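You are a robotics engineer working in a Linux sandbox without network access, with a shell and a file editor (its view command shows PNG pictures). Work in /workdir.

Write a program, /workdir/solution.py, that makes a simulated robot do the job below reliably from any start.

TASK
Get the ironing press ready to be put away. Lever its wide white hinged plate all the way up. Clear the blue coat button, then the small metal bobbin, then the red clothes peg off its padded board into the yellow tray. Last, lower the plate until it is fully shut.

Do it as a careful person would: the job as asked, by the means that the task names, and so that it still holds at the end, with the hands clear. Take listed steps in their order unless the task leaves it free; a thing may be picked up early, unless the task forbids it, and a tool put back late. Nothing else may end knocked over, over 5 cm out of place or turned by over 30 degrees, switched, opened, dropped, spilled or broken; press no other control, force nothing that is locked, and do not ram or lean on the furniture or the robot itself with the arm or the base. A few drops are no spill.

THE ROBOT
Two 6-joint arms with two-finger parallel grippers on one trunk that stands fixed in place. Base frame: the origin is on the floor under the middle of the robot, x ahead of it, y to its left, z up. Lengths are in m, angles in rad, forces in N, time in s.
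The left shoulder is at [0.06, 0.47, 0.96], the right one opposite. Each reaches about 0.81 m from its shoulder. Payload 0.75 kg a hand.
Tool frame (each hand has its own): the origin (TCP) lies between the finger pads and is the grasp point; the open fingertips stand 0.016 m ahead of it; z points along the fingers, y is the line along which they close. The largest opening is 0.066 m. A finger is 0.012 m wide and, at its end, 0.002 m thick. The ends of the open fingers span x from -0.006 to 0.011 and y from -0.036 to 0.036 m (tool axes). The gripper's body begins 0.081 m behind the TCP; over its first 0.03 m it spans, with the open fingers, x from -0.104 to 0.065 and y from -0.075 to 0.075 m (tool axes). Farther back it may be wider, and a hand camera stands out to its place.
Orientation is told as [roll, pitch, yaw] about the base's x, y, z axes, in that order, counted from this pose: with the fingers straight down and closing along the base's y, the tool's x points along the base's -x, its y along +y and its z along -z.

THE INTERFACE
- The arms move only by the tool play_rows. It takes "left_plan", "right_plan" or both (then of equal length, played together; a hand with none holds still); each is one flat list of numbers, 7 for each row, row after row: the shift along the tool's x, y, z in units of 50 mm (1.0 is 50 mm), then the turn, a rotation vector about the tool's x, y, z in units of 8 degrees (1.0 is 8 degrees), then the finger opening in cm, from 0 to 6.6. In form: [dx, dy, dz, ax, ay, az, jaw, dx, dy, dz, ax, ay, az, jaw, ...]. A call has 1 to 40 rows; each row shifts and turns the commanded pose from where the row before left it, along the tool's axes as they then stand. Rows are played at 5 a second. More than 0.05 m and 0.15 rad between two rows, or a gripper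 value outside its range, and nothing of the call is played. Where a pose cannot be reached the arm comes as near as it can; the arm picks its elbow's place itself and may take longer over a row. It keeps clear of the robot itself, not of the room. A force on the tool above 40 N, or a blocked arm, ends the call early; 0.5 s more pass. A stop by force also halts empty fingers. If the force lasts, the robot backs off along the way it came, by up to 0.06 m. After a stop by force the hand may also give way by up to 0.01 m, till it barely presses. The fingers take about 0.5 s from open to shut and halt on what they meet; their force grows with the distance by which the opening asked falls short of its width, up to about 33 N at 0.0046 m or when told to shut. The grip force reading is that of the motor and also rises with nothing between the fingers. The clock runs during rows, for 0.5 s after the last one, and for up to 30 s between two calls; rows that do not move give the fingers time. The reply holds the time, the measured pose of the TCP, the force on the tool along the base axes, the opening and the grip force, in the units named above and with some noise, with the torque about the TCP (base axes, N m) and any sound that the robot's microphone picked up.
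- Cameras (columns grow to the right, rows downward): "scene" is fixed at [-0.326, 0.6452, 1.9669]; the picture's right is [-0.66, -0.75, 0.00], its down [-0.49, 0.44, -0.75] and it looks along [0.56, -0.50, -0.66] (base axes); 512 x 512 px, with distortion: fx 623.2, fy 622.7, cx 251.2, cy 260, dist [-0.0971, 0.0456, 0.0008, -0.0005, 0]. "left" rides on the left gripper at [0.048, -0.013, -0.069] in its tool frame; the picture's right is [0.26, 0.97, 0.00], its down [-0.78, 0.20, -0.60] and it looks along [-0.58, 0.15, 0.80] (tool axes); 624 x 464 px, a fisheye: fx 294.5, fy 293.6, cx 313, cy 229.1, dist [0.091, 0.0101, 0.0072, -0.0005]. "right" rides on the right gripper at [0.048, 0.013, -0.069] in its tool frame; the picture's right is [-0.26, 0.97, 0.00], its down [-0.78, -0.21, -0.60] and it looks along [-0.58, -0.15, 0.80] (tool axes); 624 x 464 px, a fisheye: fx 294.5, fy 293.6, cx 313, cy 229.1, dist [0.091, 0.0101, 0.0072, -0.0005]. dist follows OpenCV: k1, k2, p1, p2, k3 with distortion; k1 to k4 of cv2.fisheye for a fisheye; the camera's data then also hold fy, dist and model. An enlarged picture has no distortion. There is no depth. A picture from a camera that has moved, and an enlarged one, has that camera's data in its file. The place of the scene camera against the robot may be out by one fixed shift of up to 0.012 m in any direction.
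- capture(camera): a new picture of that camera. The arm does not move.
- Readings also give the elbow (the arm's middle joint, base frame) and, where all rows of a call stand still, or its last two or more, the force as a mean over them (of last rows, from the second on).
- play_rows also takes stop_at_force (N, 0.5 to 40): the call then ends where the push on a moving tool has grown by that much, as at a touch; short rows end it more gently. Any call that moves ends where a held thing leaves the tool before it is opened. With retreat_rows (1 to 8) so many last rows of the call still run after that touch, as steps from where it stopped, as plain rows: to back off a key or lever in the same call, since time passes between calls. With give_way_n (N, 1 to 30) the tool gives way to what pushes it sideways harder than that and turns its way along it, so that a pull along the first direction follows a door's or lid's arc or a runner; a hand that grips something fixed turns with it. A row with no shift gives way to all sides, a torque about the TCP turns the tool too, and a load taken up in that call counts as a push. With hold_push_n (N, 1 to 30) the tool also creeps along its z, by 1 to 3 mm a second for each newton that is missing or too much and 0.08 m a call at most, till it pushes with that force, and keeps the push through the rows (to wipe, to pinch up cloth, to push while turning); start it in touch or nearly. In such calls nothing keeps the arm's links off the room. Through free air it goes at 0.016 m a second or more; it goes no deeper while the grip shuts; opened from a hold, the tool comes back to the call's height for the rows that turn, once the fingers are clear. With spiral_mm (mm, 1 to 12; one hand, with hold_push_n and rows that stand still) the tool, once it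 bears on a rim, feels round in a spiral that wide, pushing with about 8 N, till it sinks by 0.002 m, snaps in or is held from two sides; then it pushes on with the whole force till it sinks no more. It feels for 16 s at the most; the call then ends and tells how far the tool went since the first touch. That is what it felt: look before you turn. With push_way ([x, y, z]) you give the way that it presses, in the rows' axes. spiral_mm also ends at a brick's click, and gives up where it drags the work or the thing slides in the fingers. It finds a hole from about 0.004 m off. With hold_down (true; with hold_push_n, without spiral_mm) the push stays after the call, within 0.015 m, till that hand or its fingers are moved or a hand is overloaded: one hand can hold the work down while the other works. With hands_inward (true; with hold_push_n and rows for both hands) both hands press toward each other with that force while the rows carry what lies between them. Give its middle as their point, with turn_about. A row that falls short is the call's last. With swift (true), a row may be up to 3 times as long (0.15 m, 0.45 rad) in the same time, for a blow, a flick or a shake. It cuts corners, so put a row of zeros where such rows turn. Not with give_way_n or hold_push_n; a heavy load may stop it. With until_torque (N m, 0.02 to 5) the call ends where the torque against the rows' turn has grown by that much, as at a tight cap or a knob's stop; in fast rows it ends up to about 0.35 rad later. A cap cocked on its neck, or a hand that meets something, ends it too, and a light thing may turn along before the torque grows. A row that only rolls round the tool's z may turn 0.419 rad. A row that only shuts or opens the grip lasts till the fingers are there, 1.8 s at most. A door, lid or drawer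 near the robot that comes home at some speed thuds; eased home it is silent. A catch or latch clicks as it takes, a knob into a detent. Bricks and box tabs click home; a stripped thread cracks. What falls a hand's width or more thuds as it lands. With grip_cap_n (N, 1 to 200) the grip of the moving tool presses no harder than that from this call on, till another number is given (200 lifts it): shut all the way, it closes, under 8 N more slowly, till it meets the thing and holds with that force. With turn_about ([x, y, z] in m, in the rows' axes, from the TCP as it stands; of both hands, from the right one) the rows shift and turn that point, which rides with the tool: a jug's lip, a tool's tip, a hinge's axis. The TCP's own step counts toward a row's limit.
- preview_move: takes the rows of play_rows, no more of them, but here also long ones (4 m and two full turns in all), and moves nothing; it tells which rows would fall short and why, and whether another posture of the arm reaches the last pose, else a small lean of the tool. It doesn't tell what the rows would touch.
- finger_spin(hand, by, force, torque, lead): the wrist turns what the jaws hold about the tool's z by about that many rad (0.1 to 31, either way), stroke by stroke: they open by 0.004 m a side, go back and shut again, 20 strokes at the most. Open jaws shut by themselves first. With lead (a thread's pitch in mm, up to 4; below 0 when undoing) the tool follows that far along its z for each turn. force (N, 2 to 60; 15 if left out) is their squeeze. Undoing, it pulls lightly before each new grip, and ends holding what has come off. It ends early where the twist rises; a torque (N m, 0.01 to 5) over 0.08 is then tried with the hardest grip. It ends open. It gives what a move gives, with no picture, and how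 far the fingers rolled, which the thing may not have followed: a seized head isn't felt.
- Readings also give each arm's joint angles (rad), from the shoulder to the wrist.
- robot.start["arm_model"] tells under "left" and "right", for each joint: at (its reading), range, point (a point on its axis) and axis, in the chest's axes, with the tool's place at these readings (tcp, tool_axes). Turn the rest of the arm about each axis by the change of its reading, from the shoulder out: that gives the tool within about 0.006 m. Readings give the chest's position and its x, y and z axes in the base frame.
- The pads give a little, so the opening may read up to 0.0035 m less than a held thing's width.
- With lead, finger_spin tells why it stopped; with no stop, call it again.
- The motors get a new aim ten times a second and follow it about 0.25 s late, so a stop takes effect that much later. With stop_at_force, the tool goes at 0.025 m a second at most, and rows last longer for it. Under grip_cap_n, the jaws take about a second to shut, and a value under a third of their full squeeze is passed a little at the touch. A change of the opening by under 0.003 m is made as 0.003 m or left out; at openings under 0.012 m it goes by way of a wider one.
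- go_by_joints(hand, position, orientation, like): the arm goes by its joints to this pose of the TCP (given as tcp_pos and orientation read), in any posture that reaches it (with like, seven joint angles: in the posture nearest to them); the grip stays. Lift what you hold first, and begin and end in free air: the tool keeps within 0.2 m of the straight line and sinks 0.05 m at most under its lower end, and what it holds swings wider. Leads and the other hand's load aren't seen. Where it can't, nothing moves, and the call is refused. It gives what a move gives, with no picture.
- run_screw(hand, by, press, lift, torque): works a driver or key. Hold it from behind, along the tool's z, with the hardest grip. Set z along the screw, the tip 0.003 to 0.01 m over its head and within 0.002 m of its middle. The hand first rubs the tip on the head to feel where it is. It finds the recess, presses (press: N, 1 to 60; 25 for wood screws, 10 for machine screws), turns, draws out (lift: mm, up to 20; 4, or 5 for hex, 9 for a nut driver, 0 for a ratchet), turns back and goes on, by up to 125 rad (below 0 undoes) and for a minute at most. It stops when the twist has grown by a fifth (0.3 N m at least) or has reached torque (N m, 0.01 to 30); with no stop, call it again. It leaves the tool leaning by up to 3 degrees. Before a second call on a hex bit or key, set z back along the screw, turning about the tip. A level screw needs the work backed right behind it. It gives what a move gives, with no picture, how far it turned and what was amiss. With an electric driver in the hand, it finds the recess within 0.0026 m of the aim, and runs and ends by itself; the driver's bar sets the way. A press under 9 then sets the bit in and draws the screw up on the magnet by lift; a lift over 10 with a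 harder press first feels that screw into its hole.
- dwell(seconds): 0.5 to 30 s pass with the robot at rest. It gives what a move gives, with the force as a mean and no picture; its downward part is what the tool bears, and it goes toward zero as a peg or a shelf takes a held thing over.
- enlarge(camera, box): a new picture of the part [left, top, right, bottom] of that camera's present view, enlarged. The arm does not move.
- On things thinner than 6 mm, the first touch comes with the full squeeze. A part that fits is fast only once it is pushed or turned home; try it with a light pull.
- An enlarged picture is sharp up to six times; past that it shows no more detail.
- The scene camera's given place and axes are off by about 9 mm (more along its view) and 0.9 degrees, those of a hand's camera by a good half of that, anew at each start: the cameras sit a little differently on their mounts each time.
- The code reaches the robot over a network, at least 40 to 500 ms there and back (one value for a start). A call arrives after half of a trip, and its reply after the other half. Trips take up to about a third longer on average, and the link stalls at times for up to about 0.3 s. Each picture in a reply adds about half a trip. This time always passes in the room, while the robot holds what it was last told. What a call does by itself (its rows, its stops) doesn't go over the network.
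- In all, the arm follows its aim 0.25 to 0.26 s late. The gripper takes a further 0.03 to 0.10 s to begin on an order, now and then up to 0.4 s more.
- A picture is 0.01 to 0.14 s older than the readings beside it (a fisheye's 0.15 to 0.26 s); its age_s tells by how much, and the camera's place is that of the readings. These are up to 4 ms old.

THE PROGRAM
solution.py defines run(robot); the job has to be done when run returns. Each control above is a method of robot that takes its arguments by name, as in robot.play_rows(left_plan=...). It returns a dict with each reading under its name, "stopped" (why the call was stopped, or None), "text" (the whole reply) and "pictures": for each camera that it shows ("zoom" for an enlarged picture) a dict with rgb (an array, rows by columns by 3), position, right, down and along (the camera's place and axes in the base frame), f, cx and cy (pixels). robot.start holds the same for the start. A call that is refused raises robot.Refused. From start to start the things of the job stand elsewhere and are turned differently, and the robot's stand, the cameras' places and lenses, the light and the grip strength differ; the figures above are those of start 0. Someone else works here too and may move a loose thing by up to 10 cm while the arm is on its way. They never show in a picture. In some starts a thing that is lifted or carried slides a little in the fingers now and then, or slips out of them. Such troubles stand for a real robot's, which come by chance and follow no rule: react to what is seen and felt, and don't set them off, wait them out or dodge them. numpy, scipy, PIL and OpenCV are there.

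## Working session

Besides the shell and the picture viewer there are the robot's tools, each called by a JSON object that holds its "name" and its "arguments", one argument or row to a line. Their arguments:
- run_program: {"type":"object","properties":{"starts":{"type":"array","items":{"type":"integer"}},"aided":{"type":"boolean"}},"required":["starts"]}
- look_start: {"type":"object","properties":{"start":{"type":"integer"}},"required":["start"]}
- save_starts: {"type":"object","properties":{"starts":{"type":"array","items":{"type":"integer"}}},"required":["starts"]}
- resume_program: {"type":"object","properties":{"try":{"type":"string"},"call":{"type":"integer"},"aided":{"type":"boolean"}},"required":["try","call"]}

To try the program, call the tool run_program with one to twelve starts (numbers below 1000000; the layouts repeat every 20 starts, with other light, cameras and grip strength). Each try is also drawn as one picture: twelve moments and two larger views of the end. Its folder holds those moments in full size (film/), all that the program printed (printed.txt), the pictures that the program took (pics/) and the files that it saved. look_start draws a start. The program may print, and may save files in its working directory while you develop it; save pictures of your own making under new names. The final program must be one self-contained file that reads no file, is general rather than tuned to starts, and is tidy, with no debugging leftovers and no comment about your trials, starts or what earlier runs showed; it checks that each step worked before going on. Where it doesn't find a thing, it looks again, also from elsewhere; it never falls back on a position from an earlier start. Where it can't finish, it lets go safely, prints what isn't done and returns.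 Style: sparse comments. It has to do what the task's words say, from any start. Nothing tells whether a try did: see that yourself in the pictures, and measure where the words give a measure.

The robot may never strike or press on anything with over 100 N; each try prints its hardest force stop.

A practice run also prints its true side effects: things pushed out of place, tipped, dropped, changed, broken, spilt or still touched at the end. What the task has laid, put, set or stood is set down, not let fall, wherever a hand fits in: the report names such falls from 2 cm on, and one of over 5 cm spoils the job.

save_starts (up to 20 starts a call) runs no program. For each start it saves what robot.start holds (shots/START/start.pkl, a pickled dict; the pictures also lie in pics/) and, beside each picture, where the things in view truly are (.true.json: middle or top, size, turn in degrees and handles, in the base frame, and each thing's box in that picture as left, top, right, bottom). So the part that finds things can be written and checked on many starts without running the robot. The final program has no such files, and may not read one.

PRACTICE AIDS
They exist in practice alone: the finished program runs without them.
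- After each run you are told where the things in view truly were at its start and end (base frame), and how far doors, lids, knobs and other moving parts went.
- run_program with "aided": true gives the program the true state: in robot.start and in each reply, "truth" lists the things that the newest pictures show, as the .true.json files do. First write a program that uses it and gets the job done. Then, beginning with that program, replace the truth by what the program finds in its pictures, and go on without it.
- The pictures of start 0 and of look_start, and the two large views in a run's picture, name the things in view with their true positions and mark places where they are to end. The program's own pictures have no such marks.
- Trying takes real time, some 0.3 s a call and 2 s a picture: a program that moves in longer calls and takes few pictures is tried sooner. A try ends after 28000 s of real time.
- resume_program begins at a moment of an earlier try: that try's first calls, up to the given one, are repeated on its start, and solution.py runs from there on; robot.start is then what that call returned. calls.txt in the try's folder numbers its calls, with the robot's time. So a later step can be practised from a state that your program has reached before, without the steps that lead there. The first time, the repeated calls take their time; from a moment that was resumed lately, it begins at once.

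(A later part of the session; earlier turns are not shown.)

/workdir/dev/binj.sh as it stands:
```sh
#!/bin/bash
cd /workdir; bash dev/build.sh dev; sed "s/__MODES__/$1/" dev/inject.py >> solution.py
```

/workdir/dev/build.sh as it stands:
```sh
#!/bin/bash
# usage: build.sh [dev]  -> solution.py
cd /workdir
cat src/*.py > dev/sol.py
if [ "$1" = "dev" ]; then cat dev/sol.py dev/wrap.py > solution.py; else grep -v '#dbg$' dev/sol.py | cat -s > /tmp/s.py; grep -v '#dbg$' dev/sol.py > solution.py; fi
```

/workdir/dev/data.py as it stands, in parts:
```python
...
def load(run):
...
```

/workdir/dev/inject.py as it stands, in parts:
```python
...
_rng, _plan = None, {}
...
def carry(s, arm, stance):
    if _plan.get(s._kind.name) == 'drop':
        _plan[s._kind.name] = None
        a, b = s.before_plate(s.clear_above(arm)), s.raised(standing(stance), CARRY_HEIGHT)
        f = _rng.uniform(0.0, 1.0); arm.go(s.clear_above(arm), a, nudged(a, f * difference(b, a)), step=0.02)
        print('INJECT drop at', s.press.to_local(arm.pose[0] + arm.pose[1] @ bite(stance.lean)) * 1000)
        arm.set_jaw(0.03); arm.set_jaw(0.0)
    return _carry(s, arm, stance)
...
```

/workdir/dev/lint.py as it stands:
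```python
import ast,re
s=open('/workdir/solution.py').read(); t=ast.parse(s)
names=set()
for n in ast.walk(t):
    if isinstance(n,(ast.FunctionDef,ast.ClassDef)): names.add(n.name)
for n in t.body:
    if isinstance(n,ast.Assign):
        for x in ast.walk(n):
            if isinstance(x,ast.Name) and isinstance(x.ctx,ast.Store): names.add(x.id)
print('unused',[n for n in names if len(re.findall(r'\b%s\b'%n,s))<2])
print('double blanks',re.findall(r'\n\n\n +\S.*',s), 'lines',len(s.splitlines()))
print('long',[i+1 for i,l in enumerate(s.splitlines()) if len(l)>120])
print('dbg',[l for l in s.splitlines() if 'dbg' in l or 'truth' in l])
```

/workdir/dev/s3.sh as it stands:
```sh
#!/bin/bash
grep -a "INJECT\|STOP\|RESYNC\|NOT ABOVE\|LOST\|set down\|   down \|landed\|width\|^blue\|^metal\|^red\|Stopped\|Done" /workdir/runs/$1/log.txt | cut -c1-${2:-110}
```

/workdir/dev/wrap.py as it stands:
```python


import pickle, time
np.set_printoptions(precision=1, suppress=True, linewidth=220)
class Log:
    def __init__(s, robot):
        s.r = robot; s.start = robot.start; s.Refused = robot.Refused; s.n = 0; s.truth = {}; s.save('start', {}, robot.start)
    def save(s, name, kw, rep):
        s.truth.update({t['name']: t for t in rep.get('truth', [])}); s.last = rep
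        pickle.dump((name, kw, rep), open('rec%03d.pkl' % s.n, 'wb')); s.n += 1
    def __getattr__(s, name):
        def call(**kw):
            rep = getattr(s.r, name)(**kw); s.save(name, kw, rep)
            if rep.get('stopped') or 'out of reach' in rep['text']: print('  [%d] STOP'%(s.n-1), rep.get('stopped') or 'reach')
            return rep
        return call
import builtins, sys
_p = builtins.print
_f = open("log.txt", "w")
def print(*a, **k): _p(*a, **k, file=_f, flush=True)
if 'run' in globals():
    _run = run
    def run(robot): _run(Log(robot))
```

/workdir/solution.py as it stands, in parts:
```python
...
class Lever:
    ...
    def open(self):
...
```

```bash
cd /workdir && python - <<'EOF'
p='dev/inject.py'; s=open(p).read()
s=s.replace("""    if _plan.get(s._kind.name) == 'drop':
        _plan[s._kind.name] = None
""","""    if _plan.get(s._kind.name) in ('drop', 'dropin'):
        low = 0.0 if _plan[s._kind.name] == 'drop' else 0.8
        _plan[s._kind.name] = None
""").replace("f = _rng.uniform(0.0, 1.0)","f = _rng.uniform(low, 1.0)")
open(p,'w').write(s)
EOF
bash dev/build.sh && python dev/lint.py; cd dev && python smoke.py 026_start50 ../solution.py 2>&1 | tail -3; cd .. && bash dev/binj.sh "['dropin']"
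```

```text
unused ['run']
double blanks [] lines 1409
long []
dbg []
reached 139 of 161 calls 192 | Stopped because the metal bobbin could not be picked up. Not done: put the metal bobbin into the tray; put the red clothes peg into the tray; shut the
```

{"name": "run_program", "arguments": {
  "starts": [45,47,50,52],
  "aided": true
}}

```text
start 45: the program ran to its end; ended at 126 s after 78 calls; force stops 1, the hardest at 40 N; side effects: button was dropped, not set down; coat button was let fall 8 cm into its place; picture: runs/028_start45/film.png
truly, at the start (base frame, m): ironing press plate middle [0.59, -0.09, 0.998], turned to 25.0 degrees (shut 0.0, open 60.0); coat button middle [0.52, -0.07, 0.887], turned 90.0 degrees; battery tray middle [0.374, 0.211, 0.811], turned -88.0 degrees; empty bobbin middle [0.51, 0.01, 0.891], turned 90.0 degrees; clothes peg middle [0.495, 0.1, 0.89], turned 90.0 degrees; sewing machine stitch dial middle [0.548, 0.48, 1.0], turned to 0.0 degrees (shut 0.0, open 180.0); red thread spool middle [0.64, 0.48, 1.106], turned 90.0 degrees; sewing machine handwheel middle [0.62, 0.418, 1.02], turned to 0.0 degrees (shut 0.0, open 360.0); sewing machine run switch middle [0.547, 0.48, 0.905], turned to -0.0 degrees (shut 0.0, open 50.0); bobbin winder spindle middle [0.63, 0.6, 1.083], turned to 0.0 degrees (shut 0.0, open 360.0); sewing machine winder switch middle [0.62, 0.66, 1.093], turned to -0.0 degrees (shut 0.0, open 50.0); sewing machine middle [0.595, 0.66, 0.97], turned -90.0 degrees
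truly, at the end (base frame, m): ironing press plate middle [0.648, -0.09, 1.086], turned to 59.9 degrees (shut 0.0, open 60.0); coat button middle [0.404, 0.185, 0.815], turned 79.0 degrees; battery tray middle [0.374, 0.211, 0.811], turned -88.0 degrees; empty bobbin middle [0.51, 0.01, 0.891], turned 90.0 degrees; clothes peg middle [0.495, 0.1, 0.89], turned 90.0 degrees; ironing press heating shoe middle [0.619, -0.09, 1.076], turned to 1.1 degrees (shut -2.0, open 2.0); sewing machine stitch dial middle [0.548, 0.48, 1.0], turned to 0.0 degrees (shut 0.0, open 180.0); ironing press heat dial middle [0.477, 0.04, 0.834], turned to 0.0 degrees (shut 0.0, open 180.0); ironing press middle [0.62, -0.09, 0.875], turned -90.0 degrees; sewing machine handwheel middle [0.62, 0.418, 1.02], turned to 0.0 degrees (shut 0.0, open 360.0); red thread spool middle [0.64, 0.48, 1.106], turned 90.0 degrees; sewing machine run switch middle [0.547, 0.48, 0.905], turned to -0.0 degrees (shut 0.0, open 50.0); bobbin winder spindle middle [0.63, 0.6, 1.083], turned to 0.0 degrees (shut 0.0, open 360.0); right sewing drawer middle [0.506, -0.05, 0.684], slid to 0.0 (shut 0.0, open 0.32); sewing machine winder switch middle [0.62, 0.66, 1.093], turned to -0.0 degrees (shut 0.0, open 50.0)
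truly, parts that move: ironing press plate turns from 0 (shut) to 60 (open) degrees: 25 at the start, 23.9 to 60 on the way, 59.9 at the end; sewing machine stitch dial turns from 0 (shut) to 180 (open) degrees: 0 at the start, 0 to 0 on the way, 0 at the end; sewing machine handwheel turns from 0 (shut) to 360 (open) degrees: 0 at the start, 0 to 0 on the way, 0 at the end; sewing machine run switch turns from 0 (shut) to 50 (open) degrees: -0 at the start, -0 to -0 on the way, -0 at the end; bobbin winder spindle turns from 0 (shut) to 360 (open) degrees: 0 at the start, 0 to 0 on the way, 0 at the end; sewing machine winder switch turns from 0 (shut) to 50 (open) degrees: -0 at the start, -0 to -0 on the way, -0 at the end; ironing press heating shoe turns from -2 (shut) to 2 (open) degrees: 0.7 at the start, 0.5 to 1.1 on the way, 1.1 at the end; ironing press heat dial turns from 0 (shut) to 180 (open) degrees: 0 at the start, 0 to 0 on the way, 0 at the end

start 47: the program ran to its end; ended at 426 s after 253 calls; force stops 1, the hardest at 43 N; side effects: button was dropped, not set down; bobbin was dropped, not set down; coat button was let fall 8 cm into its place; empty bobbin was let fall 10 cm into its place; picture: runs/028_start47/film.png
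truly, at the start (base frame, m): ironing press plate middle [0.54, 0.01, 0.998], turned to 25.0 degrees (shut 0.0, open 60.0); coat button middle [0.47, 0.03, 0.887], turned 90.0 degrees; battery tray middle [0.318, 0.179, 0.811], turned 91.0 degrees; empty bobbin middle [0.46, 0.11, 0.891], turned 90.0 degrees; clothes peg middle [0.445, 0.2, 0.89], turned 90.0 degrees; sewing machine stitch dial middle [0.498, 0.58, 1.0], turned to 0.0 degrees (shut 0.0, open 180.0); sewing machine handwheel middle [0.57, 0.518, 1.02], turned to 0.0 degrees (shut 0.0, open 360.0); red thread spool middle [0.59, 0.58, 1.106], turned 90.0 degrees; sewing machine run switch middle [0.497, 0.58, 0.905], turned to -0.0 degrees (shut 0.0, open 50.0); sewing machine middle [0.545, 0.76, 0.97], turned -90.0 degrees
truly, at the end (base frame, m): ironing press plate middle [0.598, 0.01, 1.086], turned to 59.8 degrees (shut 0.0, open 60.0); coat button middle [0.337, 0.143, 0.806], turned 90.0 degrees; battery tray middle [0.319, 0.186, 0.811], turned 91.0 degrees; empty bobbin middle [0.301, 0.195, 0.814], turned 103.0 degrees; clothes peg middle [0.445, 0.2, 0.89], turned 90.0 degrees; ironing press heat dial middle [0.427, 0.14, 0.834], turned to 0.0 degrees (shut 0.0, open 180.0); sewing machine stitch dial middle [0.498, 0.58, 1.0], turned to 0.0 degrees (shut 0.0, open 180.0); sewing machine run switch middle [0.497, 0.58, 0.905], turned to -0.0 degrees (shut 0.0, open 50.0); sewing machine handwheel middle [0.57, 0.518, 1.02], turned to 0.0 degrees (shut 0.0, open 360.0)
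truly, parts that move: ironing press plate turns from 0 (shut) to 60 (open) degrees: 25 at the start, 24.8 to 60 on the way, 59.8 at the end; sewing machine stitch dial turns from 0 (shut) to 180 (open) degrees: 0 at the start, 0 to 0 on the way, 0 at the end; sewing machine handwheel turns from 0 (shut) to 360 (open) degrees: 0 at the start, 0 to 0 on the way, 0 at the end; sewing machine run switch turns from 0 (shut) to 50 (open) degrees: -0 at the start, -0 to -0 on the way, -0 at the end; ironing press heating shoe turns from -2 (shut) to 2 (open) degrees: 0.7 at the start, 0.6 to 1.2 on the way, 1.2 at the end; ironing press heat dial turns from 0 (shut) to 180 (open) degrees: 0 at the start, 0 to 0 on the way, 0 at the end; right sewing drawer slides from 0 (shut) to 320 (open) mm: 0 at the start, 0 to 0 on the way, 0 at the end; left sewing drawer slides from 0 (shut) to 320 (open) mm: 0 at the start, 0 to 0 on the way, 0 at the end

start 50: the program ran to its end; ended at 334 s after 212 calls; force stops 1, the hardest at 40 N; side effects: button was dropped, not set down; bobbin was dropped, not set down; peg was dropped, not set down; coat button was let fall 8 cm into its place; empty bobbin was let fall 10 cm into its place; clothes peg was let fall 10 cm into its place; picture: runs/028_start50/film.png
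truly, at the start (base frame, m): ironing press plate middle [0.59, 0.01, 0.998], turned to 25.0 degrees (shut 0.0, open 60.0); coat button middle [0.52, 0.03, 0.887], turned 90.0 degrees; battery tray middle [0.39, 0.21, 0.811], turned 90.0 degrees; empty bobbin middle [0.51, 0.11, 0.891], turned 90.0 degrees; clothes peg middle [0.495, 0.2, 0.89], turned 90.0 degrees; sewing machine stitch dial middle [0.548, 0.58, 1.0], turned to 0.0 degrees (shut 0.0, open 180.0); sewing machine handwheel middle [0.62, 0.518, 1.02], turned to 0.0 degrees (shut 0.0, open 360.0); red thread spool middle [0.64, 0.58, 1.106], turned 90.0 degrees; sewing machine run switch middle [0.547, 0.58, 0.905], turned to -0.0 degrees (shut 0.0, open 50.0); bobbin winder spindle middle [0.63, 0.7, 1.083], turned to 0.0 degrees (shut 0.0, open 360.0)
truly, at the end (base frame, m): ironing press plate middle [0.586, 0.01, 0.921], turned to -0.0 degrees (shut 0.0, open 60.0); coat button middle [0.4, 0.203, 0.806], turned -166.0 degrees; battery tray middle [0.366, 0.203, 0.811], turned 91.0 degrees; empty bobbin middle [0.389, 0.239, 0.81], turned 122.0 degrees; clothes peg middle [0.371, 0.2, 0.811], turned 111.0 degrees; ironing press heat dial middle [0.477, 0.14, 0.834], turned to 0.0 degrees (shut 0.0, open 180.0)
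truly, parts that move: ironing press plate turns from 0 (shut) to 60 (open) degrees: 25 at the start, -0 to 60 on the way, -0 at the end; sewing machine stitch dial turns from 0 (shut) to 180 (open) degrees: 0 at the start, 0 to 0 on the way, 0 at the end; sewing machine handwheel turns from 0 (shut) to 360 (open) degrees: 0 at the start, 0 to 0 on the way, 0 at the end; sewing machine run switch turns from 0 (shut) to 50 (open) degrees: -0 at the start, -0 to -0 on the way, -0 at the end; bobbin winder spindle turns from 0 (shut) to 360 (open) degrees: 0 at the start, 0 to 0 on the way, 0 at the end; ironing press heating shoe turns from -2 (shut) to 2 (open) degrees: 0.7 at the start, -0 to 1.2 on the way, -0 at the end; ironing press heat dial turns from 0 (shut) to 180 (open) degrees: 0 at the start, 0 to 0 on the way, 0 at the end; right sewing drawer slides from 0 (shut) to 320 (open) mm: 0 at the start, 0 to 0 on the way, 0 at the end

start 52: the program ran to its end; ended at 412 s after 236 calls; force stops 5, the hardest at 50 N; side effects: button was dropped, not set down; bobbin was dropped, not set down; peg was dropped, not set down; coat button was let fall 9 cm into its place; empty bobbin was let fall 9 cm into its place; clothes peg was let fall 10 cm into its place; picture: runs/028_start52/film.png
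truly, at the start (base frame, m): ironing press plate middle [0.54, 0.01, 0.998], turned to 25.0 degrees (shut 0.0, open 60.0); coat button middle [0.47, 0.03, 0.887], turned 90.0 degrees; battery tray middle [0.34, 0.21, 0.811], turned 90.0 degrees; empty bobbin middle [0.46, 0.11, 0.891], turned 90.0 degrees; clothes peg middle [0.445, 0.2, 0.89], turned 90.0 degrees; sewing machine stitch dial middle [0.498, 0.58, 1.0], turned to 0.0 degrees (shut 0.0, open 180.0); sewing machine handwheel middle [0.57, 0.518, 1.02], turned to 0.0 degrees (shut 0.0, open 360.0); red thread spool middle [0.59, 0.58, 1.106], turned 90.0 degrees; sewing machine run switch middle [0.497, 0.58, 0.905], turned to -0.0 degrees (shut 0.0, open 50.0); bobbin winder spindle middle [0.58, 0.7, 1.083], turned to 0.0 degrees (shut 0.0, open 360.0); sewing machine middle [0.545, 0.76, 0.97], turned -90.0 degrees
truly, at the end (base frame, m): ironing press plate middle [0.536, 0.01, 0.921], turned to -0.0 degrees (shut 0.0, open 60.0); coat button middle [0.377, 0.213, 0.806], turned -5.0 degrees; battery tray middle [0.346, 0.22, 0.811], turned 92.0 degrees; empty bobbin middle [0.381, 0.246, 0.81], turned 136.0 degrees; clothes peg middle [0.339, 0.187, 0.809], turned -12.0 degrees
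truly, parts that move: ironing press plate turns from 0 (shut) to 60 (open) degrees: 25 at the start, -0 to 60 on the way, -0 at the end; sewing machine stitch dial turns from 0 (shut) to 180 (open) degrees: 0 at the start, 0 to 0 on the way, 0 at the end; sewing machine handwheel turns from 0 (shut) to 360 (open) degrees: 0 at the start, 0 to 0 on the way, 0 at the end; sewing machine run switch turns from 0 (shut) to 50 (open) degrees: -0 at the start, -0 to -0 on the way, -0 at the end; bobbin winder spindle turns from 0 (shut) to 360 (open) degrees: 0 at the start, 0 to 0 on the way, 0 at the end; ironing press heating shoe turns from -2 (shut) to 2 (open) degrees: 0.7 at the start, 0 to 1.2 on the way, 0 at the end; right sewing drawer slides from 0 (shut) to 320 (open) mm: 0 at the start, 0 to 0 on the way, 0 at the end; ironing press heat dial turns from 0 (shut) to 180 (open) degrees: 0 at the start, 0 to 0 on the way, 0 at the end
```

```bash
cd /workdir && bash dev/build.sh; for s in 45 47 50 52; do echo == $s; bash dev/s3.sh 028_start$s 120; grep -a "slipped" runs/028_start$s/log.txt; done
```

```text
== 45
  [34] STOP stopped in row 3 (right hand): the force on the tool passed its limit at 40 N (the readings are from after t
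blue coat button left -50 48 1.5
   landed: along -0.1 across 0.1 miss [-1.  -1.1  0. ]
   width 0.0203
INJECT blue coat button dropin
   set down in the tray [-187.  336.  -81.] [ 34. -19.] 36 32 1.3 0.0203
INJECT drop at [-171.7  275.7   27.1]
   LOST IT
Stopped because the blue coat button was not found. Not done: put the blue coat button into the tray; put the metal bobb
== 47
blue coat button left -47 20 0.3
   landed: along -0.9 across 0.8 miss [-1.  -0.7  0. ]
   width 0.0204
INJECT blue coat button dropin
   set down in the tray [-192.1  136.4  -81. ] [-34. -19.] -47 16 0.4 0.0204
INJECT drop at [-174.7  115.5   27. ]
   LOST IT
blue coat button left -31 12 0.2
   landed: along 0.9 across -0.6 miss [0.1 1.5 0. ]
   width 0.0204
   set down in the tray [-192.7  136.   -81. ] [-34. -19.] -47 16 0.4 0.0204
   down True 0.0204 [0.93, 0.34, 2.01, -0.17, 0.46, 0.17]
metal bobbin left -41 12 0.1
   landed: along 2.8 across 0.8 miss [-1.1  0.8  0. ]
   landed: along -1.1 across -0.1 miss [ 0.8 -0.2  0. ]
   width 0.0202
INJECT metal bobbin dropin
   set down in the tray [-190.2  202.1  -81. ] [ 25. -19.] -1 8 0.8 0.0201
INJECT drop at [-180.1  188.8   29.4]
   LOST IT
metal bobbin left -32 8 0.1
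  [128] STOP reach
metal bobbin left -62 12 0.3
metal bobbin left -1 12 0.3
metal bobbin left -92 12 0.7
metal bobbin left 29 12 0.7
metal bobbin left -121 12 1.2
   landed: along 2.0 across -3.1 miss [3.7 0.1 0. ]
   landed: along -1.7 across 1.3 miss [-2.  -0.7  0. ]
  [202] STOP stopped in row 1 (left hand): the force on the tool passed its limit at 43 N (the readings are from after t
   width 0.0414
metal bobbin left 59 12 1.2
metal bobbin left -32 8 1.3
  [233] STOP reach
metal bobbin left -61 12 1.5
Stopped because the metal bobbin could not be picked up. Not done: put the metal bobbin into the tray; put the red cloth
== 50
  [34] STOP stopped in row 5 (right hand): the force on the tool passed its limit at 40 N (the readings are from after t
blue coat button left -44 24 0.4
   landed: along 0.6 across -1.6 miss [0.2 1.1 0. ]
   width 0.0203
INJECT blue coat button dropin
   set down in the tray [-169.7  177.2  -81. ] [-25. -19.] -8 24 0.8 0.0203
INJECT drop at [-165.2  165.2   30.2]
   LOST IT
blue coat button left -40 20 1.6
   landed: along 2.4 across -0.6 miss [-0.5  1.5  0. ]
   landed: along -1.3 across -0.1 miss [-0.5  0.3  0. ]
   width 0.0203
   set down in the tray [-169.7  175.9  -81. ] [-25. -19.] -8 16 0.8 0.0203
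   down True 0.0203 [0.72, 0.43, 1.84, -0.21, 0.69, 0.77]
metal bobbin left -38 12 0.1
   landed: along 0.1 across 1.0 miss [-0.2 -0.7  0. ]
   width 0.0199
INJECT metal bobbin dropin
   set down in the tray [-180.6  221.9  -81. ] [ 25. -19.] -9 16 0.8 0.0199
INJECT drop at [-179.   221.5   30. ]
   LOST IT
metal bobbin left 40 28 1.9
   landed: along -1.2 across 0.0 miss [0.4 0.2 0. ]
   width 0.0
metal bobbin left -14 12 1.4
   landed: along 1.0 across 0.4 miss [-0.5 -0.2  0. ]
   width 0.0199
   set down in the tray [-178.4  221.2  -81. ] [ 25. -19.] -9 16 0.8 0.0199
   down True 0.0199 [0.63, 0.33, 2.01, -0.18, 0.59, 0.65]
red clothes peg left 270 12 0.7
   landed: along 0.5 across -1.6 miss [ 2.1 -0.   0. ]
   width 0.0129
INJECT red clothes peg dropin
   set down in the tray [-212.4  195.5  -81. ] [ 0. 11.] -85 8 1.4 0.0129
INJECT drop at [-203.4  195.6   29.7]
   LOST IT
red clothes peg left -68 20 2.7
   landed: along -1.2 across -1.3 miss [-0.9  0.9  0. ]
   width 0.0101
   set down in the tray [-212.4  183.7  -81. ] [-12.  11.] -70 16 1.7 0.0101
   down True 0.0101 [0.63, 0.34, 1.99, 0.33, 0.63, -0.79]
Done: the button, the bobbin and the peg are in the tray, and the press is shut.
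== 52
blue coat button left -47 16 0.2
blue coat button left -51 28 0.6
   landed: along -1.8 across -0.2 miss [-1.2 -0.3  0. ]
   width 0.0204
INJECT blue coat button dropin
   set down in the tray [-170.3  176.   -81. ] [-25. -19.] -13 24 0.9 0.0204
INJECT drop at [-158.9  138.3   25. ]
   LOST IT
blue coat button left 9 16 3.7
   landed: along 1.8 across -1.6 miss [-1.6  1.3  0. ]
   width 0.0206
   set down in the tray [-170.3  176.   -81. ] [-25. -19.] 2 16 0.7 0.0204
   down True 0.0204 [0.86, 0.34, 2.0, -0.38, 0.63, 1.2]
metal bobbin left -42 12 0.1
   landed: along -0.3 across -0.1 miss [0.3 0.3 0. ]
   width 0.0202
INJECT metal bobbin dropin
   set down in the tray [-168.9  228.1  -81. ] [ 25. -19.] 3 16 0.9 0.0202
INJECT drop at [-164.   229.2   31.2]
   LOST IT
metal bobbin left 9 20 2.4
  [130] STOP stopped in row 12 (left hand): the force on the tool passed its limit at 50 N (the readings are from after 
metal bobbin left 9 20 3.7
  [136] STOP stopped in row 12 (left hand): the force on the tool passed its limit at 50 N (the readings are from after 
metal bobbin left 9 24 4.8
  [142] STOP stopped in row 12 (left hand): the force on the tool passed its limit at 42 N (the readings are from after 
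metal bobbin left -21 20 4.9
  [148] STOP stopped in row 12 (left hand): the force on the tool passed its limit at 48 N (the readings are from after 
metal bobbin left -21 20 6.1
  [154] STOP stopped in row 12 (left hand): the force on the tool passed its limit at 50 N (the readings are from after 
red clothes peg left 270 12 0.6
   landed: along -0.3 across -1.2 miss [ 1.2 -0.8  0. ]
   width 0.0132
INJECT red clothes peg dropin
   set down in the tray [-198.6  190.8  -81. ] [-12.  11.] -57 8 2.4 0.0132
INJECT drop at [-183.4  190.8   28.7]
   LOST IT
red clothes peg left 58 44 10.1
   landed: along 4.3 across 3.6 miss [ 0.3 -1.5  0. ]
   landed: along -2.6 across 3.0 miss [3.9 5.6 0. ]
   width 0.0132
   set down in the tray [-187.5  168.8  -81. ] [-34.  -0.] -12 40 4.4 0.0132
   down True 0.0132 [1.05, 0.29, 2.29, -1.51, 0.46, 2.2]
Done: the button, the bobbin and the peg are in the tray, and the press is shut.
The metal bobbin slipped into the tray and stays as it fell.
```

```bash
cd /workdir && grep -ac "LOST" runs/0*/log.txt | grep -v ":0"; grep -an "" runs/027_start45/log.txt | sed -n '/blue coat button left/,/metal bobbin left/p' | grep -av "tray \[\|None" | cut -c1-170 | head -120; ls runs/027_start45
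```

```text
runs/021_start8/log.txt:1
runs/027_start45/log.txt:2
runs/028_start45/log.txt:1
runs/028_start47/log.txt:2
runs/028_start50/log.txt:3
runs/028_start52/log.txt:3
44:blue coat button left -50 48 1.6
45:   hover (np.int64(25), np.float64(0.9238380208371373)) [0.88, 0.85, 0.9, -0.03, 0.54, 0.03]
46:      blue coat button [-56.8  20.5   0. ] 0.90 on the board yaw 0 true [-60.  20.   2.]
47:      touch 0.008 [-1.4 -1.   1.9] tip 1.8 [-10.   11.7   7.4]
48:      blue coat button [-59.3  21.    0. ] 0.82 on the board yaw 0 true [-60.  20.   2.]
49:      blue coat button [-59.3  21.    0. ] 0.82 on the board yaw 0 true [-60.  20.   2.]
50:   landed: along -2.1 across 0.7 miss [-1.6 -1.6  0. ]
51:   width 0.0203
52:INJECT blue coat button deep
53:INJECT spot [ 17.4 -46.5   0. ] False
54:INJECT spot [40.1 45.3  0. ] False
55:INJECT spot [10.9 94.2  0. ] True
56:   set down on the board [10.9 94.2  0. ] [215.9 208.9] -42 48 1.0 0.0203
57:      touch 0.008 [ 1.2  0.3 -0. ] tip -0.0 [-7.7  6.7  6.3]
58:   down True 0.0203 [0.73, 0.85, 0.98, -0.04, 0.46, 0.05]
59:   view (-0.26, 0.22, 0.16) (np.int64(46), np.float64(0.5581041476597606))
61:      blue coat button [ 9.5 94.7  0. ] 0.93 on the board yaw 0 true [ 9. 95.  2.]
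62:      metal bobbin [-67.3  99.1   0. ] 0.81 on the board yaw 0 true [-70. 100.   6.]
63:      red clothes peg [-83.9 189.9   0. ] 0.71 on the board yaw 90 true [-85. 190.   5.]
64:blue coat button left -42 44 2.1
65:   hover (np.int64(8), np.float64(0.4648891087729581)) [0.75, 0.79, 0.97, -0.03, 0.6, 0.05]
66:      blue coat button [ 9.5 97.2  0. ] 0.94 on the board yaw 0 true [ 9. 95.  2.]
67:      touch 0.008 [ 0.8  0.9 -0.1] tip -0.2 [-8.7  6.4  4.2]
68:      blue coat button [ 5.9 99.1  0. ] 0.45 on the board yaw 0 true [ 9. 95.  2.]
69:      blue coat button [ 5.9 99.1  0. ] 0.45 on the board yaw 0 true [ 9. 95.  2.]
70:   landed: along -4.0 across -2.0 miss [0.8 0.9 0. ]
71:      touch 0.008 [1.4 1.4 0.3] tip 0.3 [-2.   0.1  5.9]
72:      blue coat button [ 5.9 99.1  0. ] 0.39 on the board yaw 0 true [ 9. 95.  2.]
73:      blue coat button [ 5.9 99.1  0. ] 0.39 on the board yaw 0 true [ 9. 95.  2.]
74:   landed: along -0.1 across -1.4 miss [1.1 1.  0. ]
75:   width 0.0203
77:  [86] STOP stopped in row 18 (left hand): the held thing left the tool; the commanded pose is now the measured one
78:   LOST IT
79:   view (-0.26, 0.22, 0.16) (np.int64(48), np.float64(0.5954112437923891))
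82:      metal bobbin [-67.3  99.1   0. ] 0.78 on the board yaw 0 true [-70. 100.   6.]
83:      red clothes peg [-83.4 190.4   0. ] 0.71 on the board yaw 87 true [-85. 190.   5.]
84:      blue coat button [-230.1  159.6  -85. ] 0.86 on the table yaw 0 true [-230.  158.  -83.]
85:blue coat button left -54 12 0.0
86:   hover (np.int64(31), np.float64(0.7925237535520376)) [0.95, 0.5, 1.61, -0.0, 0.81, 0.02]
87:      blue coat button [-230.6  158.6  -85. ] 0.94 on the table yaw 0 true [-230.  158.  -83.]
88:      touch 0.008 [-1.7  0.4 -0.8] tip -0.8 [-1.6  1.8 10.4]
89:      blue coat button [-231.6  158.1  -85. ] 0.95 on the table yaw 0 true [-230.  158.  -83.]
90:      blue coat button [-231.6  158.1  -85. ] 0.95 on the table yaw 0 true [-230.  158.  -83.]
91:   landed: along 1.9 across 0.6 miss [-2.5  0.7  0. ]
92:   width 0.0203
96:  [107] STOP stopped in row 7 (left hand): the held thing left the tool; the commanded pose is now the measured one
97:   LOST IT
98:   view (-0.26, 0.22, 0.16) (np.int64(44), np.float64(0.3447148648501203))
101:      metal bobbin [-67.3  99.1   0. ] 0.80 on the board yaw 0 true [-70. 100.   6.]
102:      red clothes peg [-84.4 189.9   0. ] 0.70 on the board yaw 90 true [-85. 190.   5.]
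103:   view (-0.2, 0.1, 0.14) (np.int64(90), np.float64(0.6345517776228087))
106:      metal bobbin [-67.9 100.9   0. ] 0.86 on the board yaw 0 true [-70. 100.   6.]
107:      red clothes peg [-84.4 191.4   0. ] 0.54 on the board yaw 90 true [-85. 190.   5.]
108:      blue coat button [-184.5  277.6  -81. ] 0.79 in the tray yaw 0 true [-184.  276.  -79.]
109:   view (-0.26, 0.22, 0.16) (np.int64(48), np.float64(0.3861076979648702))
112:      metal bobbin [-67.3  99.1   0. ] 0.82 on the board yaw 0 true [-70. 100.   6.]
113:      red clothes peg [-83.9 189.9   0. ] 0.72 on the board yaw 90 true [-85. 190.   5.]
114:metal bobbin left -46 28 0.6
calls.txt
film
film.png
log.txt
pics
printed.txt
rec000.pkl
rec001.pkl
rec002.pkl
rec003.pkl
rec004.pkl
rec005.pkl
rec006.pkl
rec007.pkl
rec008.pkl
rec009.pkl
rec010.pkl
rec011.pkl
rec012.pkl
rec013.pkl
rec014.pkl
rec015.pkl
rec016.pkl
rec017.pkl
rec018.pkl
rec019.pkl
rec020.pkl
rec021.pkl
rec022.pkl
rec023.pkl
rec024.pkl
rec025.pkl
rec026.pkl
rec027.pkl
rec028.pkl
rec029.pkl
rec030.pkl
rec031.pkl
rec032.pkl
rec033.pkl
rec034.pkl
rec035.pkl
rec036.pkl
rec037.pkl
rec038.pkl
rec039.pkl
rec040.pkl
rec041.pkl
rec042.pkl
rec043.pkl
rec044.pkl
rec045.pkl
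rec046.pkl
rec047.pkl
rec048.pkl
rec049.pkl
rec050.pkl
rec051.pkl
rec052.pkl
rec053.pkl
rec054.pkl
rec055.pkl
rec056.pkl
rec057.pkl
rec058.pkl
rec059.pkl
rec060.pkl
rec061.pkl
rec062.pkl
rec063.pkl
rec064.pkl
rec065.pkl
rec066.pkl
rec067.pkl
rec068.pkl
rec069.pkl
rec070.pkl
rec071.pkl
rec072.pkl
rec073.pkl
rec074.pkl
rec075.pkl
rec076.pkl
rec077.pkl
rec078.pkl
rec079.pkl
rec080.pkl
rec081.pkl
rec082.pkl
rec083.pkl
rec084.pkl
rec085.pkl
rec086.pkl
rec087.pkl
rec088.pkl
rec089.pkl
rec090.pkl
rec091.pkl
rec092.pkl
rec093.pkl
rec094.pkl
rec095.pkl
rec096.pkl
rec097.pkl
rec098.pkl
rec099.pkl
rec100.pkl
rec101.pkl
rec102.pkl
rec103.pkl
rec104.pkl
rec105.pkl
rec106.pkl
rec107.pkl
rec108.pkl
rec109.pkl
rec110.pkl
rec111.pkl
rec112.pkl
rec113.pkl
rec114.pkl
rec115.pkl
rec116.pkl
rec117.pkl
rec118.pkl
rec119.pkl
rec120.pkl
rec121.pkl
rec122.pkl
rec123.pkl
rec124.pkl
rec125.pkl
rec126.pkl
rec127.pkl
rec128.pkl
rec129.pkl
rec130.pkl
rec131.pkl
rec132.pkl
rec133.pkl
rec134.pkl
rec135.pkl
rec136.pkl
rec137.pkl
rec138.pkl
rec139.pkl
rec140.pkl
rec141.pkl
rec142.pkl
rec143.pkl
rec144.pkl
rec145.pkl
rec146.pkl
rec147.pkl
rec148.pkl
rec149.pkl
rec150.pkl
rec151.pkl
rec152.pkl
rec153.pkl
rec154.pkl
rec155.pkl
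rec156.pkl
rec157.pkl
rec158.pkl
rec159.pkl
rec160.pkl
rec161.pkl
rec162.pkl
rec163.pkl
rec164.pkl
rec165.pkl
rec166.pkl
rec167.pkl
rec168.pkl
rec169.pkl
rec170.pkl
rec171.pkl
rec172.pkl
rec173.pkl
rec174.pkl
rec175.pkl
rec176.pkl
rec177.pkl
rec178.pkl
rec179.pkl
rec180.pkl
rec181.pkl
rec182.pkl
rec183.pkl
rec184.pkl
rec185.pkl
rec186.pkl
rec187.pkl
rec188.pkl
rec189.pkl
rec190.pkl
rec191.pkl
rec192.pkl
rec193.pkl
rec194.pkl
rec195.pkl
rec196.pkl
rec197.pkl
rec198.pkl
rec199.pkl
rec200.pkl
rec201.pkl
rec202.pkl
rec203.pkl
rec204.pkl
rec205.pkl
rec206.pkl
rec207.pkl
rec208.pkl
rec209.pkl
rec210.pkl
rec211.pkl
rec212.pkl
rec213.pkl
rec214.pkl
rec215.pkl
rec216.pkl
rec217.pkl
rec218.pkl
rec219.pkl
rec220.pkl
rec221.pkl
rec222.pkl
rec223.pkl
rec224.pkl
rec225.pkl
rec226.pkl
rec227.pkl
rec228.pkl
rec229.pkl
rec230.pkl
rec231.pkl
rec232.pkl
rec233.pkl
rec234.pkl
rec235.pkl
rec236.pkl
rec237.pkl
rec238.pkl
rec239.pkl
rec240.pkl
rec241.pkl
rec242.pkl
rec243.pkl
rec244.pkl
rec245.pkl
rec246.pkl
rec247.pkl
rec248.pkl
rec249.pkl
rec250.pkl
rec251.pkl
rec252.pkl
rec253.pkl
rec254.pkl
rec255.pkl
rec256.pkl
rec257.pkl
rec258.pkl
rec259.pkl
rec260.pkl
rec261.pkl
rec262.pkl
rec263.pkl
rec264.pkl
rec265.pkl
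rec266.pkl
rec267.pkl
solution.py
```

```bash
cd /workdir && head -5 runs/025_start46/calls.txt; grep -al "left the tool" runs/*/calls.txt runs/*/log.txt; grep -a -B8 -A14 "LOST" runs/021_start8/log.txt | cut -c1-150; sed -n '76p;93,95p' runs/027_start45/log.txt
```

```text
1 2.8 s play_rows
2 3.0 s capture
3 5.8 s play_rows
4 5.9 s capture
5 10.3 s play_rows
runs/019_start2/log.txt
runs/019_start8/log.txt
runs/021_start8/log.txt
runs/027_start45/log.txt
      touch 0.008 [2.8 1.9 0.2] tip 0.1 [12.4 -9.9 13.3]
      blue coat button [-59.   20.4   0. ] 0.89 on the board yaw 0 true [-60.  20.   2.]
   landed: along 0.5 across -0.8 miss [0.8 0.9 0. ]
   width 0.0204
   set down in the tray [-182.9  133.9  -81. ] [34. 19.] -48 24 0.8 0.0204
      tray [-202.8  167.4  -85. ] -88.3 deg score 0.73 seen 0.83
  [69] STOP stopped in row 3 (left hand): the held thing left the tool; the commanded pose is now the measured one
   down False 0.0 [0.85, 0.46, 1.79, 0.0, 0.45, 0.03]
   LOST IT
   view (-0.26, 0.22, 0.16) (np.int64(47), np.float64(0.5321097914019646))
      tray [-202.8  168.7  -85. ] -88.7 deg score 0.89 seen 1.00
      blue coat button None None true [-180.  131.  -79.]
      metal bobbin [-67.9  99.5   0. ] 0.80 on the board yaw 0 true [-70. 100.   6.]
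      red clothes peg [-84.  190.6   0. ] 0.70 on the board yaw 90 true [-85. 190.   5.]
      blue coat button [-180.   131.5  -81. ] 0.84 in the tray yaw 0 true [-180.  131.  -79.]
   view (-0.26, 0.22, 0.16) (np.int64(50), np.float64(0.31064887996550405))
      tray [-202.8  168.7  -85. ] -89.0 deg score 0.89 seen 1.00
      blue coat button [-180.  131.  -81.] 0.84 in the tray yaw 0 true [-180.  131.  -79.]
      metal bobbin [-67.4  99.5   0. ] 0.81 on the board yaw 0 true [-70. 100.   6.]
      red clothes peg [-84.  189.6   0. ] 0.69 on the board yaw 90 true [-85. 190.   5.]
metal bobbin left -43 20 0.3
   hover (np.int64(22), np.float64(0.8117913817378808)) [0.75, 0.65, 1.06, 0.04, 1.04, -0.01]
      metal bobbin [-67.9  98.    0. ] 0.78 on the board yaw 0 true [-70. 100.   6.]
   set down in the tray [-186.5  335.9  -81. ] [-34.  19.] 36 32 1.2 0.0203
   set down in the tray [-184.2  278.1  -81. ] [25. 19.] -39 16 0.5 0.0203
      tray [-204.9  302.8  -85. ] 90.0 deg score 0.53 seen 0.60
      tray [-204.9  301.5  -85. ] 90.0 deg score 0.64 seen 0.91
```

```bash
cd /workdir/dev && cat > t60.py <<'EOF'
import pickle, sys, numpy as np
run=sys.argv[1]
for i in range(int(sys.argv[2]), int(sys.argv[3])):
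    name,kw,r=pickle.load(open('/workdir/runs/%s/rec%03d.pkl'%(run,i),'rb'))
    n=len(kw.get('left_plan',[]))//7
    tr={t.get('name'):t for t in r.get('truth',[])} if isinstance(r.get('truth'),list) else r.get('truth',{})
    b=tr.get('coat button',{}).get('centre') if tr else None
    print(i,name,n,{k:v for k,v in kw.items() if 'plan' not in k},'t',r.get('t'),np.round(r['left_tcp_pos'],3),r['left_width'],r['left_gripper_force'],r['stopped'],b if name=='capture' else '')
EOF
python t60.py 027_start45 80 110
```

```text
80 play_rows 2 {} t 123.5 [0.582 0.005 0.913] 0.0451 0.2 None 
81 play_rows 12 {} t 126.6 [0.582 0.008 0.905] 0.0451 0.1 None Traceback (most recent call last):
  File "/workdir/dev/t60.py", line 8, in <module>
    print(i,name,n,{k:v for k,v in kw.items() if 'plan' not in k},'t',r.get('t'),np.round(r['left_tcp_pos'],3),r['left_width'],r['left_gripper_force'],r['stopped'],b if name=='capture' else '')
                                                                                          ~^^^^^^^^^^^^^^^^
KeyError: 'left_tcp_pos'
```

```bash
cd /workdir/dev && cat > t60.py <<'EOF'
import pickle, sys, numpy as np
run=sys.argv[1]
for i in range(int(sys.argv[2]), int(sys.argv[3])):
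    name,kw,r=pickle.load(open('/workdir/runs/%s/rec%03d.pkl'%(run,i),'rb'))
    if name!='play_rows': print(i,name); continue
    n=len(kw.get('left_plan',[]))//7
    print(i,n,{k:v for k,v in kw.items() if 'plan' not in k},'t',r.get('t'),np.round(r['left_tcp_pos'],3),r['left_width'],r['left_gripper_force'],r['stopped'], r['text'][-90:].replace('\n',' | ') if r['stopped'] else '')
EOF
python t60.py 027_start45 80 109; echo; python t60.py 021_start8 58 72;  grep -a "left the tool" ../runs/019_start[28]/log.txt
```

```text
80 2 {} t 123.5 [0.582 0.005 0.913] 0.0451 0.2 None 
81 12 {} t 126.6 [0.582 0.008 0.905] 0.0451 0.1 None 
82 capture
83 3 {'grip_cap_n': 18} t 129.0 [0.583 0.009 0.904] 0.0203 16.0 None 
84 3 {'grip_cap_n': 18} t 130.2 [0.583 0.009 0.904] 0.0203 15.8 None 
85 8 {} t 132.5 [0.567 0.009 0.927] 0.0203 15.8 None 
86 29 {} t 138.3 [0.426 0.127 0.932] 0.0 0.1 stopped in row 18 (left hand): the held thing left the tool; the commanded pose is now the measured one w 18 (left hand): the held thing left the tool; the commanded pose is now the measured one
87 1 {} t 139.2 [0.425 0.127 0.932] 0.0 0.1 None 
88 3 {} t 141.5 [0.425 0.128 0.932] 0.029 0.1 None 
89 5 {} t 143.3 [0.425 0.126 0.948] 0.029 0.1 None 
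90 4 {} t 144.8 [0.425 0.126 0.972] 0.029 0.1 None 
91 9 {} t 147.2 [0.317 0.126 1.048] 0.0661 0.0 None 
92 capture
93 10 {} t 151.4 [0.352 0.066 0.853] 0.0441 0.1 None 
94 2 {} t 152.5 [0.352 0.066 0.849] 0.0441 0.1 None 
95 2 {} t 153.6 [0.35  0.065 0.846] 0.0441 0.1 None 
96 capture
97 3 {} t 155.1 [0.348 0.066 0.827] 0.0441 0.1 None 
98 6 {} t 157.0 [0.348 0.065 0.818] 0.0437 0.0 None 
99 capture
100 3 {'grip_cap_n': 18} t 159.7 [0.347 0.065 0.818] 0.0203 16.3 None 
101 3 {'grip_cap_n': 18} t 161.0 [0.347 0.065 0.818] 0.0203 16.7 None 
102 14 {} t 164.5 [0.35  0.066 0.931] 0.0203 16.1 None 
103 11 {} t 168.7 [0.399 0.186 0.933] 0.0203 16.4 None 
104 capture
105 4 {} t 170.7 [0.367 0.212 0.954] 0.0203 16.3 None 
106 capture
107 9 {} t 173.7 [0.397 0.182 0.885] 0.0 0.0 stopped in row 7 (left hand): the held thing left the tool; the commanded pose is now the measured one ow 7 (left hand): the held thing left the tool; the commanded pose is now the measured one
108 1 {} t 174.5 [0.397 0.182 0.885] 0.0 0.1 None 

58 2 {} t 87.3 [ 0.519 -0.016  0.908] 0.0441 0.1 None 
59 8 {} t 89.6 [ 0.518 -0.019  0.908] 0.0438 0.1 None 
60 capture
61 3 {'grip_cap_n': 18} t 92.2 [ 0.512 -0.024  0.908] 0.0204 15.8 None 
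62 3 {'grip_cap_n': 18} t 93.5 [ 0.512 -0.024  0.908] 0.0204 15.8 None 
63 7 {} t 95.6 [ 0.5   -0.017  0.915] 0.0204 16.9 None 
64 12 {} t 99.9 [0.397 0.094 0.929] 0.0204 15.9 None 
65 capture
66 4 {} t 101.8 [0.37  0.124 0.947] 0.0204 16.1 None 
67 capture
68 9 {} t 104.8 [0.396 0.093 0.853] 0.0204 16.7 None 
69 3 {} t 106.8 [0.395 0.091 0.833] 0.0 13.9 stopped in row 3 (left hand): the held thing left the tool; the commanded pose is now the measured one ow 3 (left hand): the held thing left the tool; the commanded pose is now the measured one
70 3 {} t 108.2 [0.396 0.091 0.833] 0.0291 0.0 None 
71 5 {} t 109.9 [0.397 0.089 0.844] 0.0291 0.0 None 
../runs/019_start2/log.txt:  [11] STOP stopped in row 4 (right hand): the held thing left the tool; the commanded pose is now the measured one
../runs/019_start8/log.txt:  [27] STOP stopped in row 4 (right hand): the held thing left the tool; the commanded pose is now the measured one
../runs/019_start8/log.txt:  [35] STOP stopped in row 6 (right hand): the held thing left the tool; the commanded pose is now the measured one
../runs/019_start8/log.txt:  [43] STOP stopped in row 5 (right hand): the held thing left the tool; the commanded pose is now the measured one
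```

```bash
cd /workdir/dev && cat > t61.py <<'EOF'
import pickle, sys, glob, numpy as np, cv2
rows=[]
for run in sys.argv[1:]:
    fs=sorted(glob.glob('/workdir/runs/%s/rec*.pkl'%run)); w=0.06; held=False; ims=[]; t0=None; t=0; grips=0
    for i,f in enumerate(fs):
        name,kw,r=pickle.load(open(f,'rb'))
        if name=='play_rows' and 'left_plan' in kw:
            h=kw['left_plan'][-1]==0 and r['left_width']>0.005
            if h and not held: t0=r['t']; grips+=1
            held=h; t=r['t']
        if name=='capture' and held and kw.get('camera')=='left' and grips<=int(3 if '027' in run else 1):
            im=r['pictures']['left']['rgb']
            c=cv2.resize(im[150:290,240:380],None,fx=2,fy=2,interpolation=cv2.INTER_CUBIC)
            cv2.putText(c,'%s %d %.1fs'%(run[:3]+run[9:],i,t-t0),(2,14),0,0.5,(255,0,0),1); ims.append(c)
    rows+=ims
while len(rows)%6: rows.append(rows[0]*0)
cv2.imwrite('/workdir/pics/v.png',np.vstack([np.hstack(rows[i:i+6]) for i in range(0,len(rows),6)])[...,::-1])
EOF
python t61.py 027_start45 021_start8 022_start29 022_start33 022_start36 026_start50
```

```text
(no output)
```

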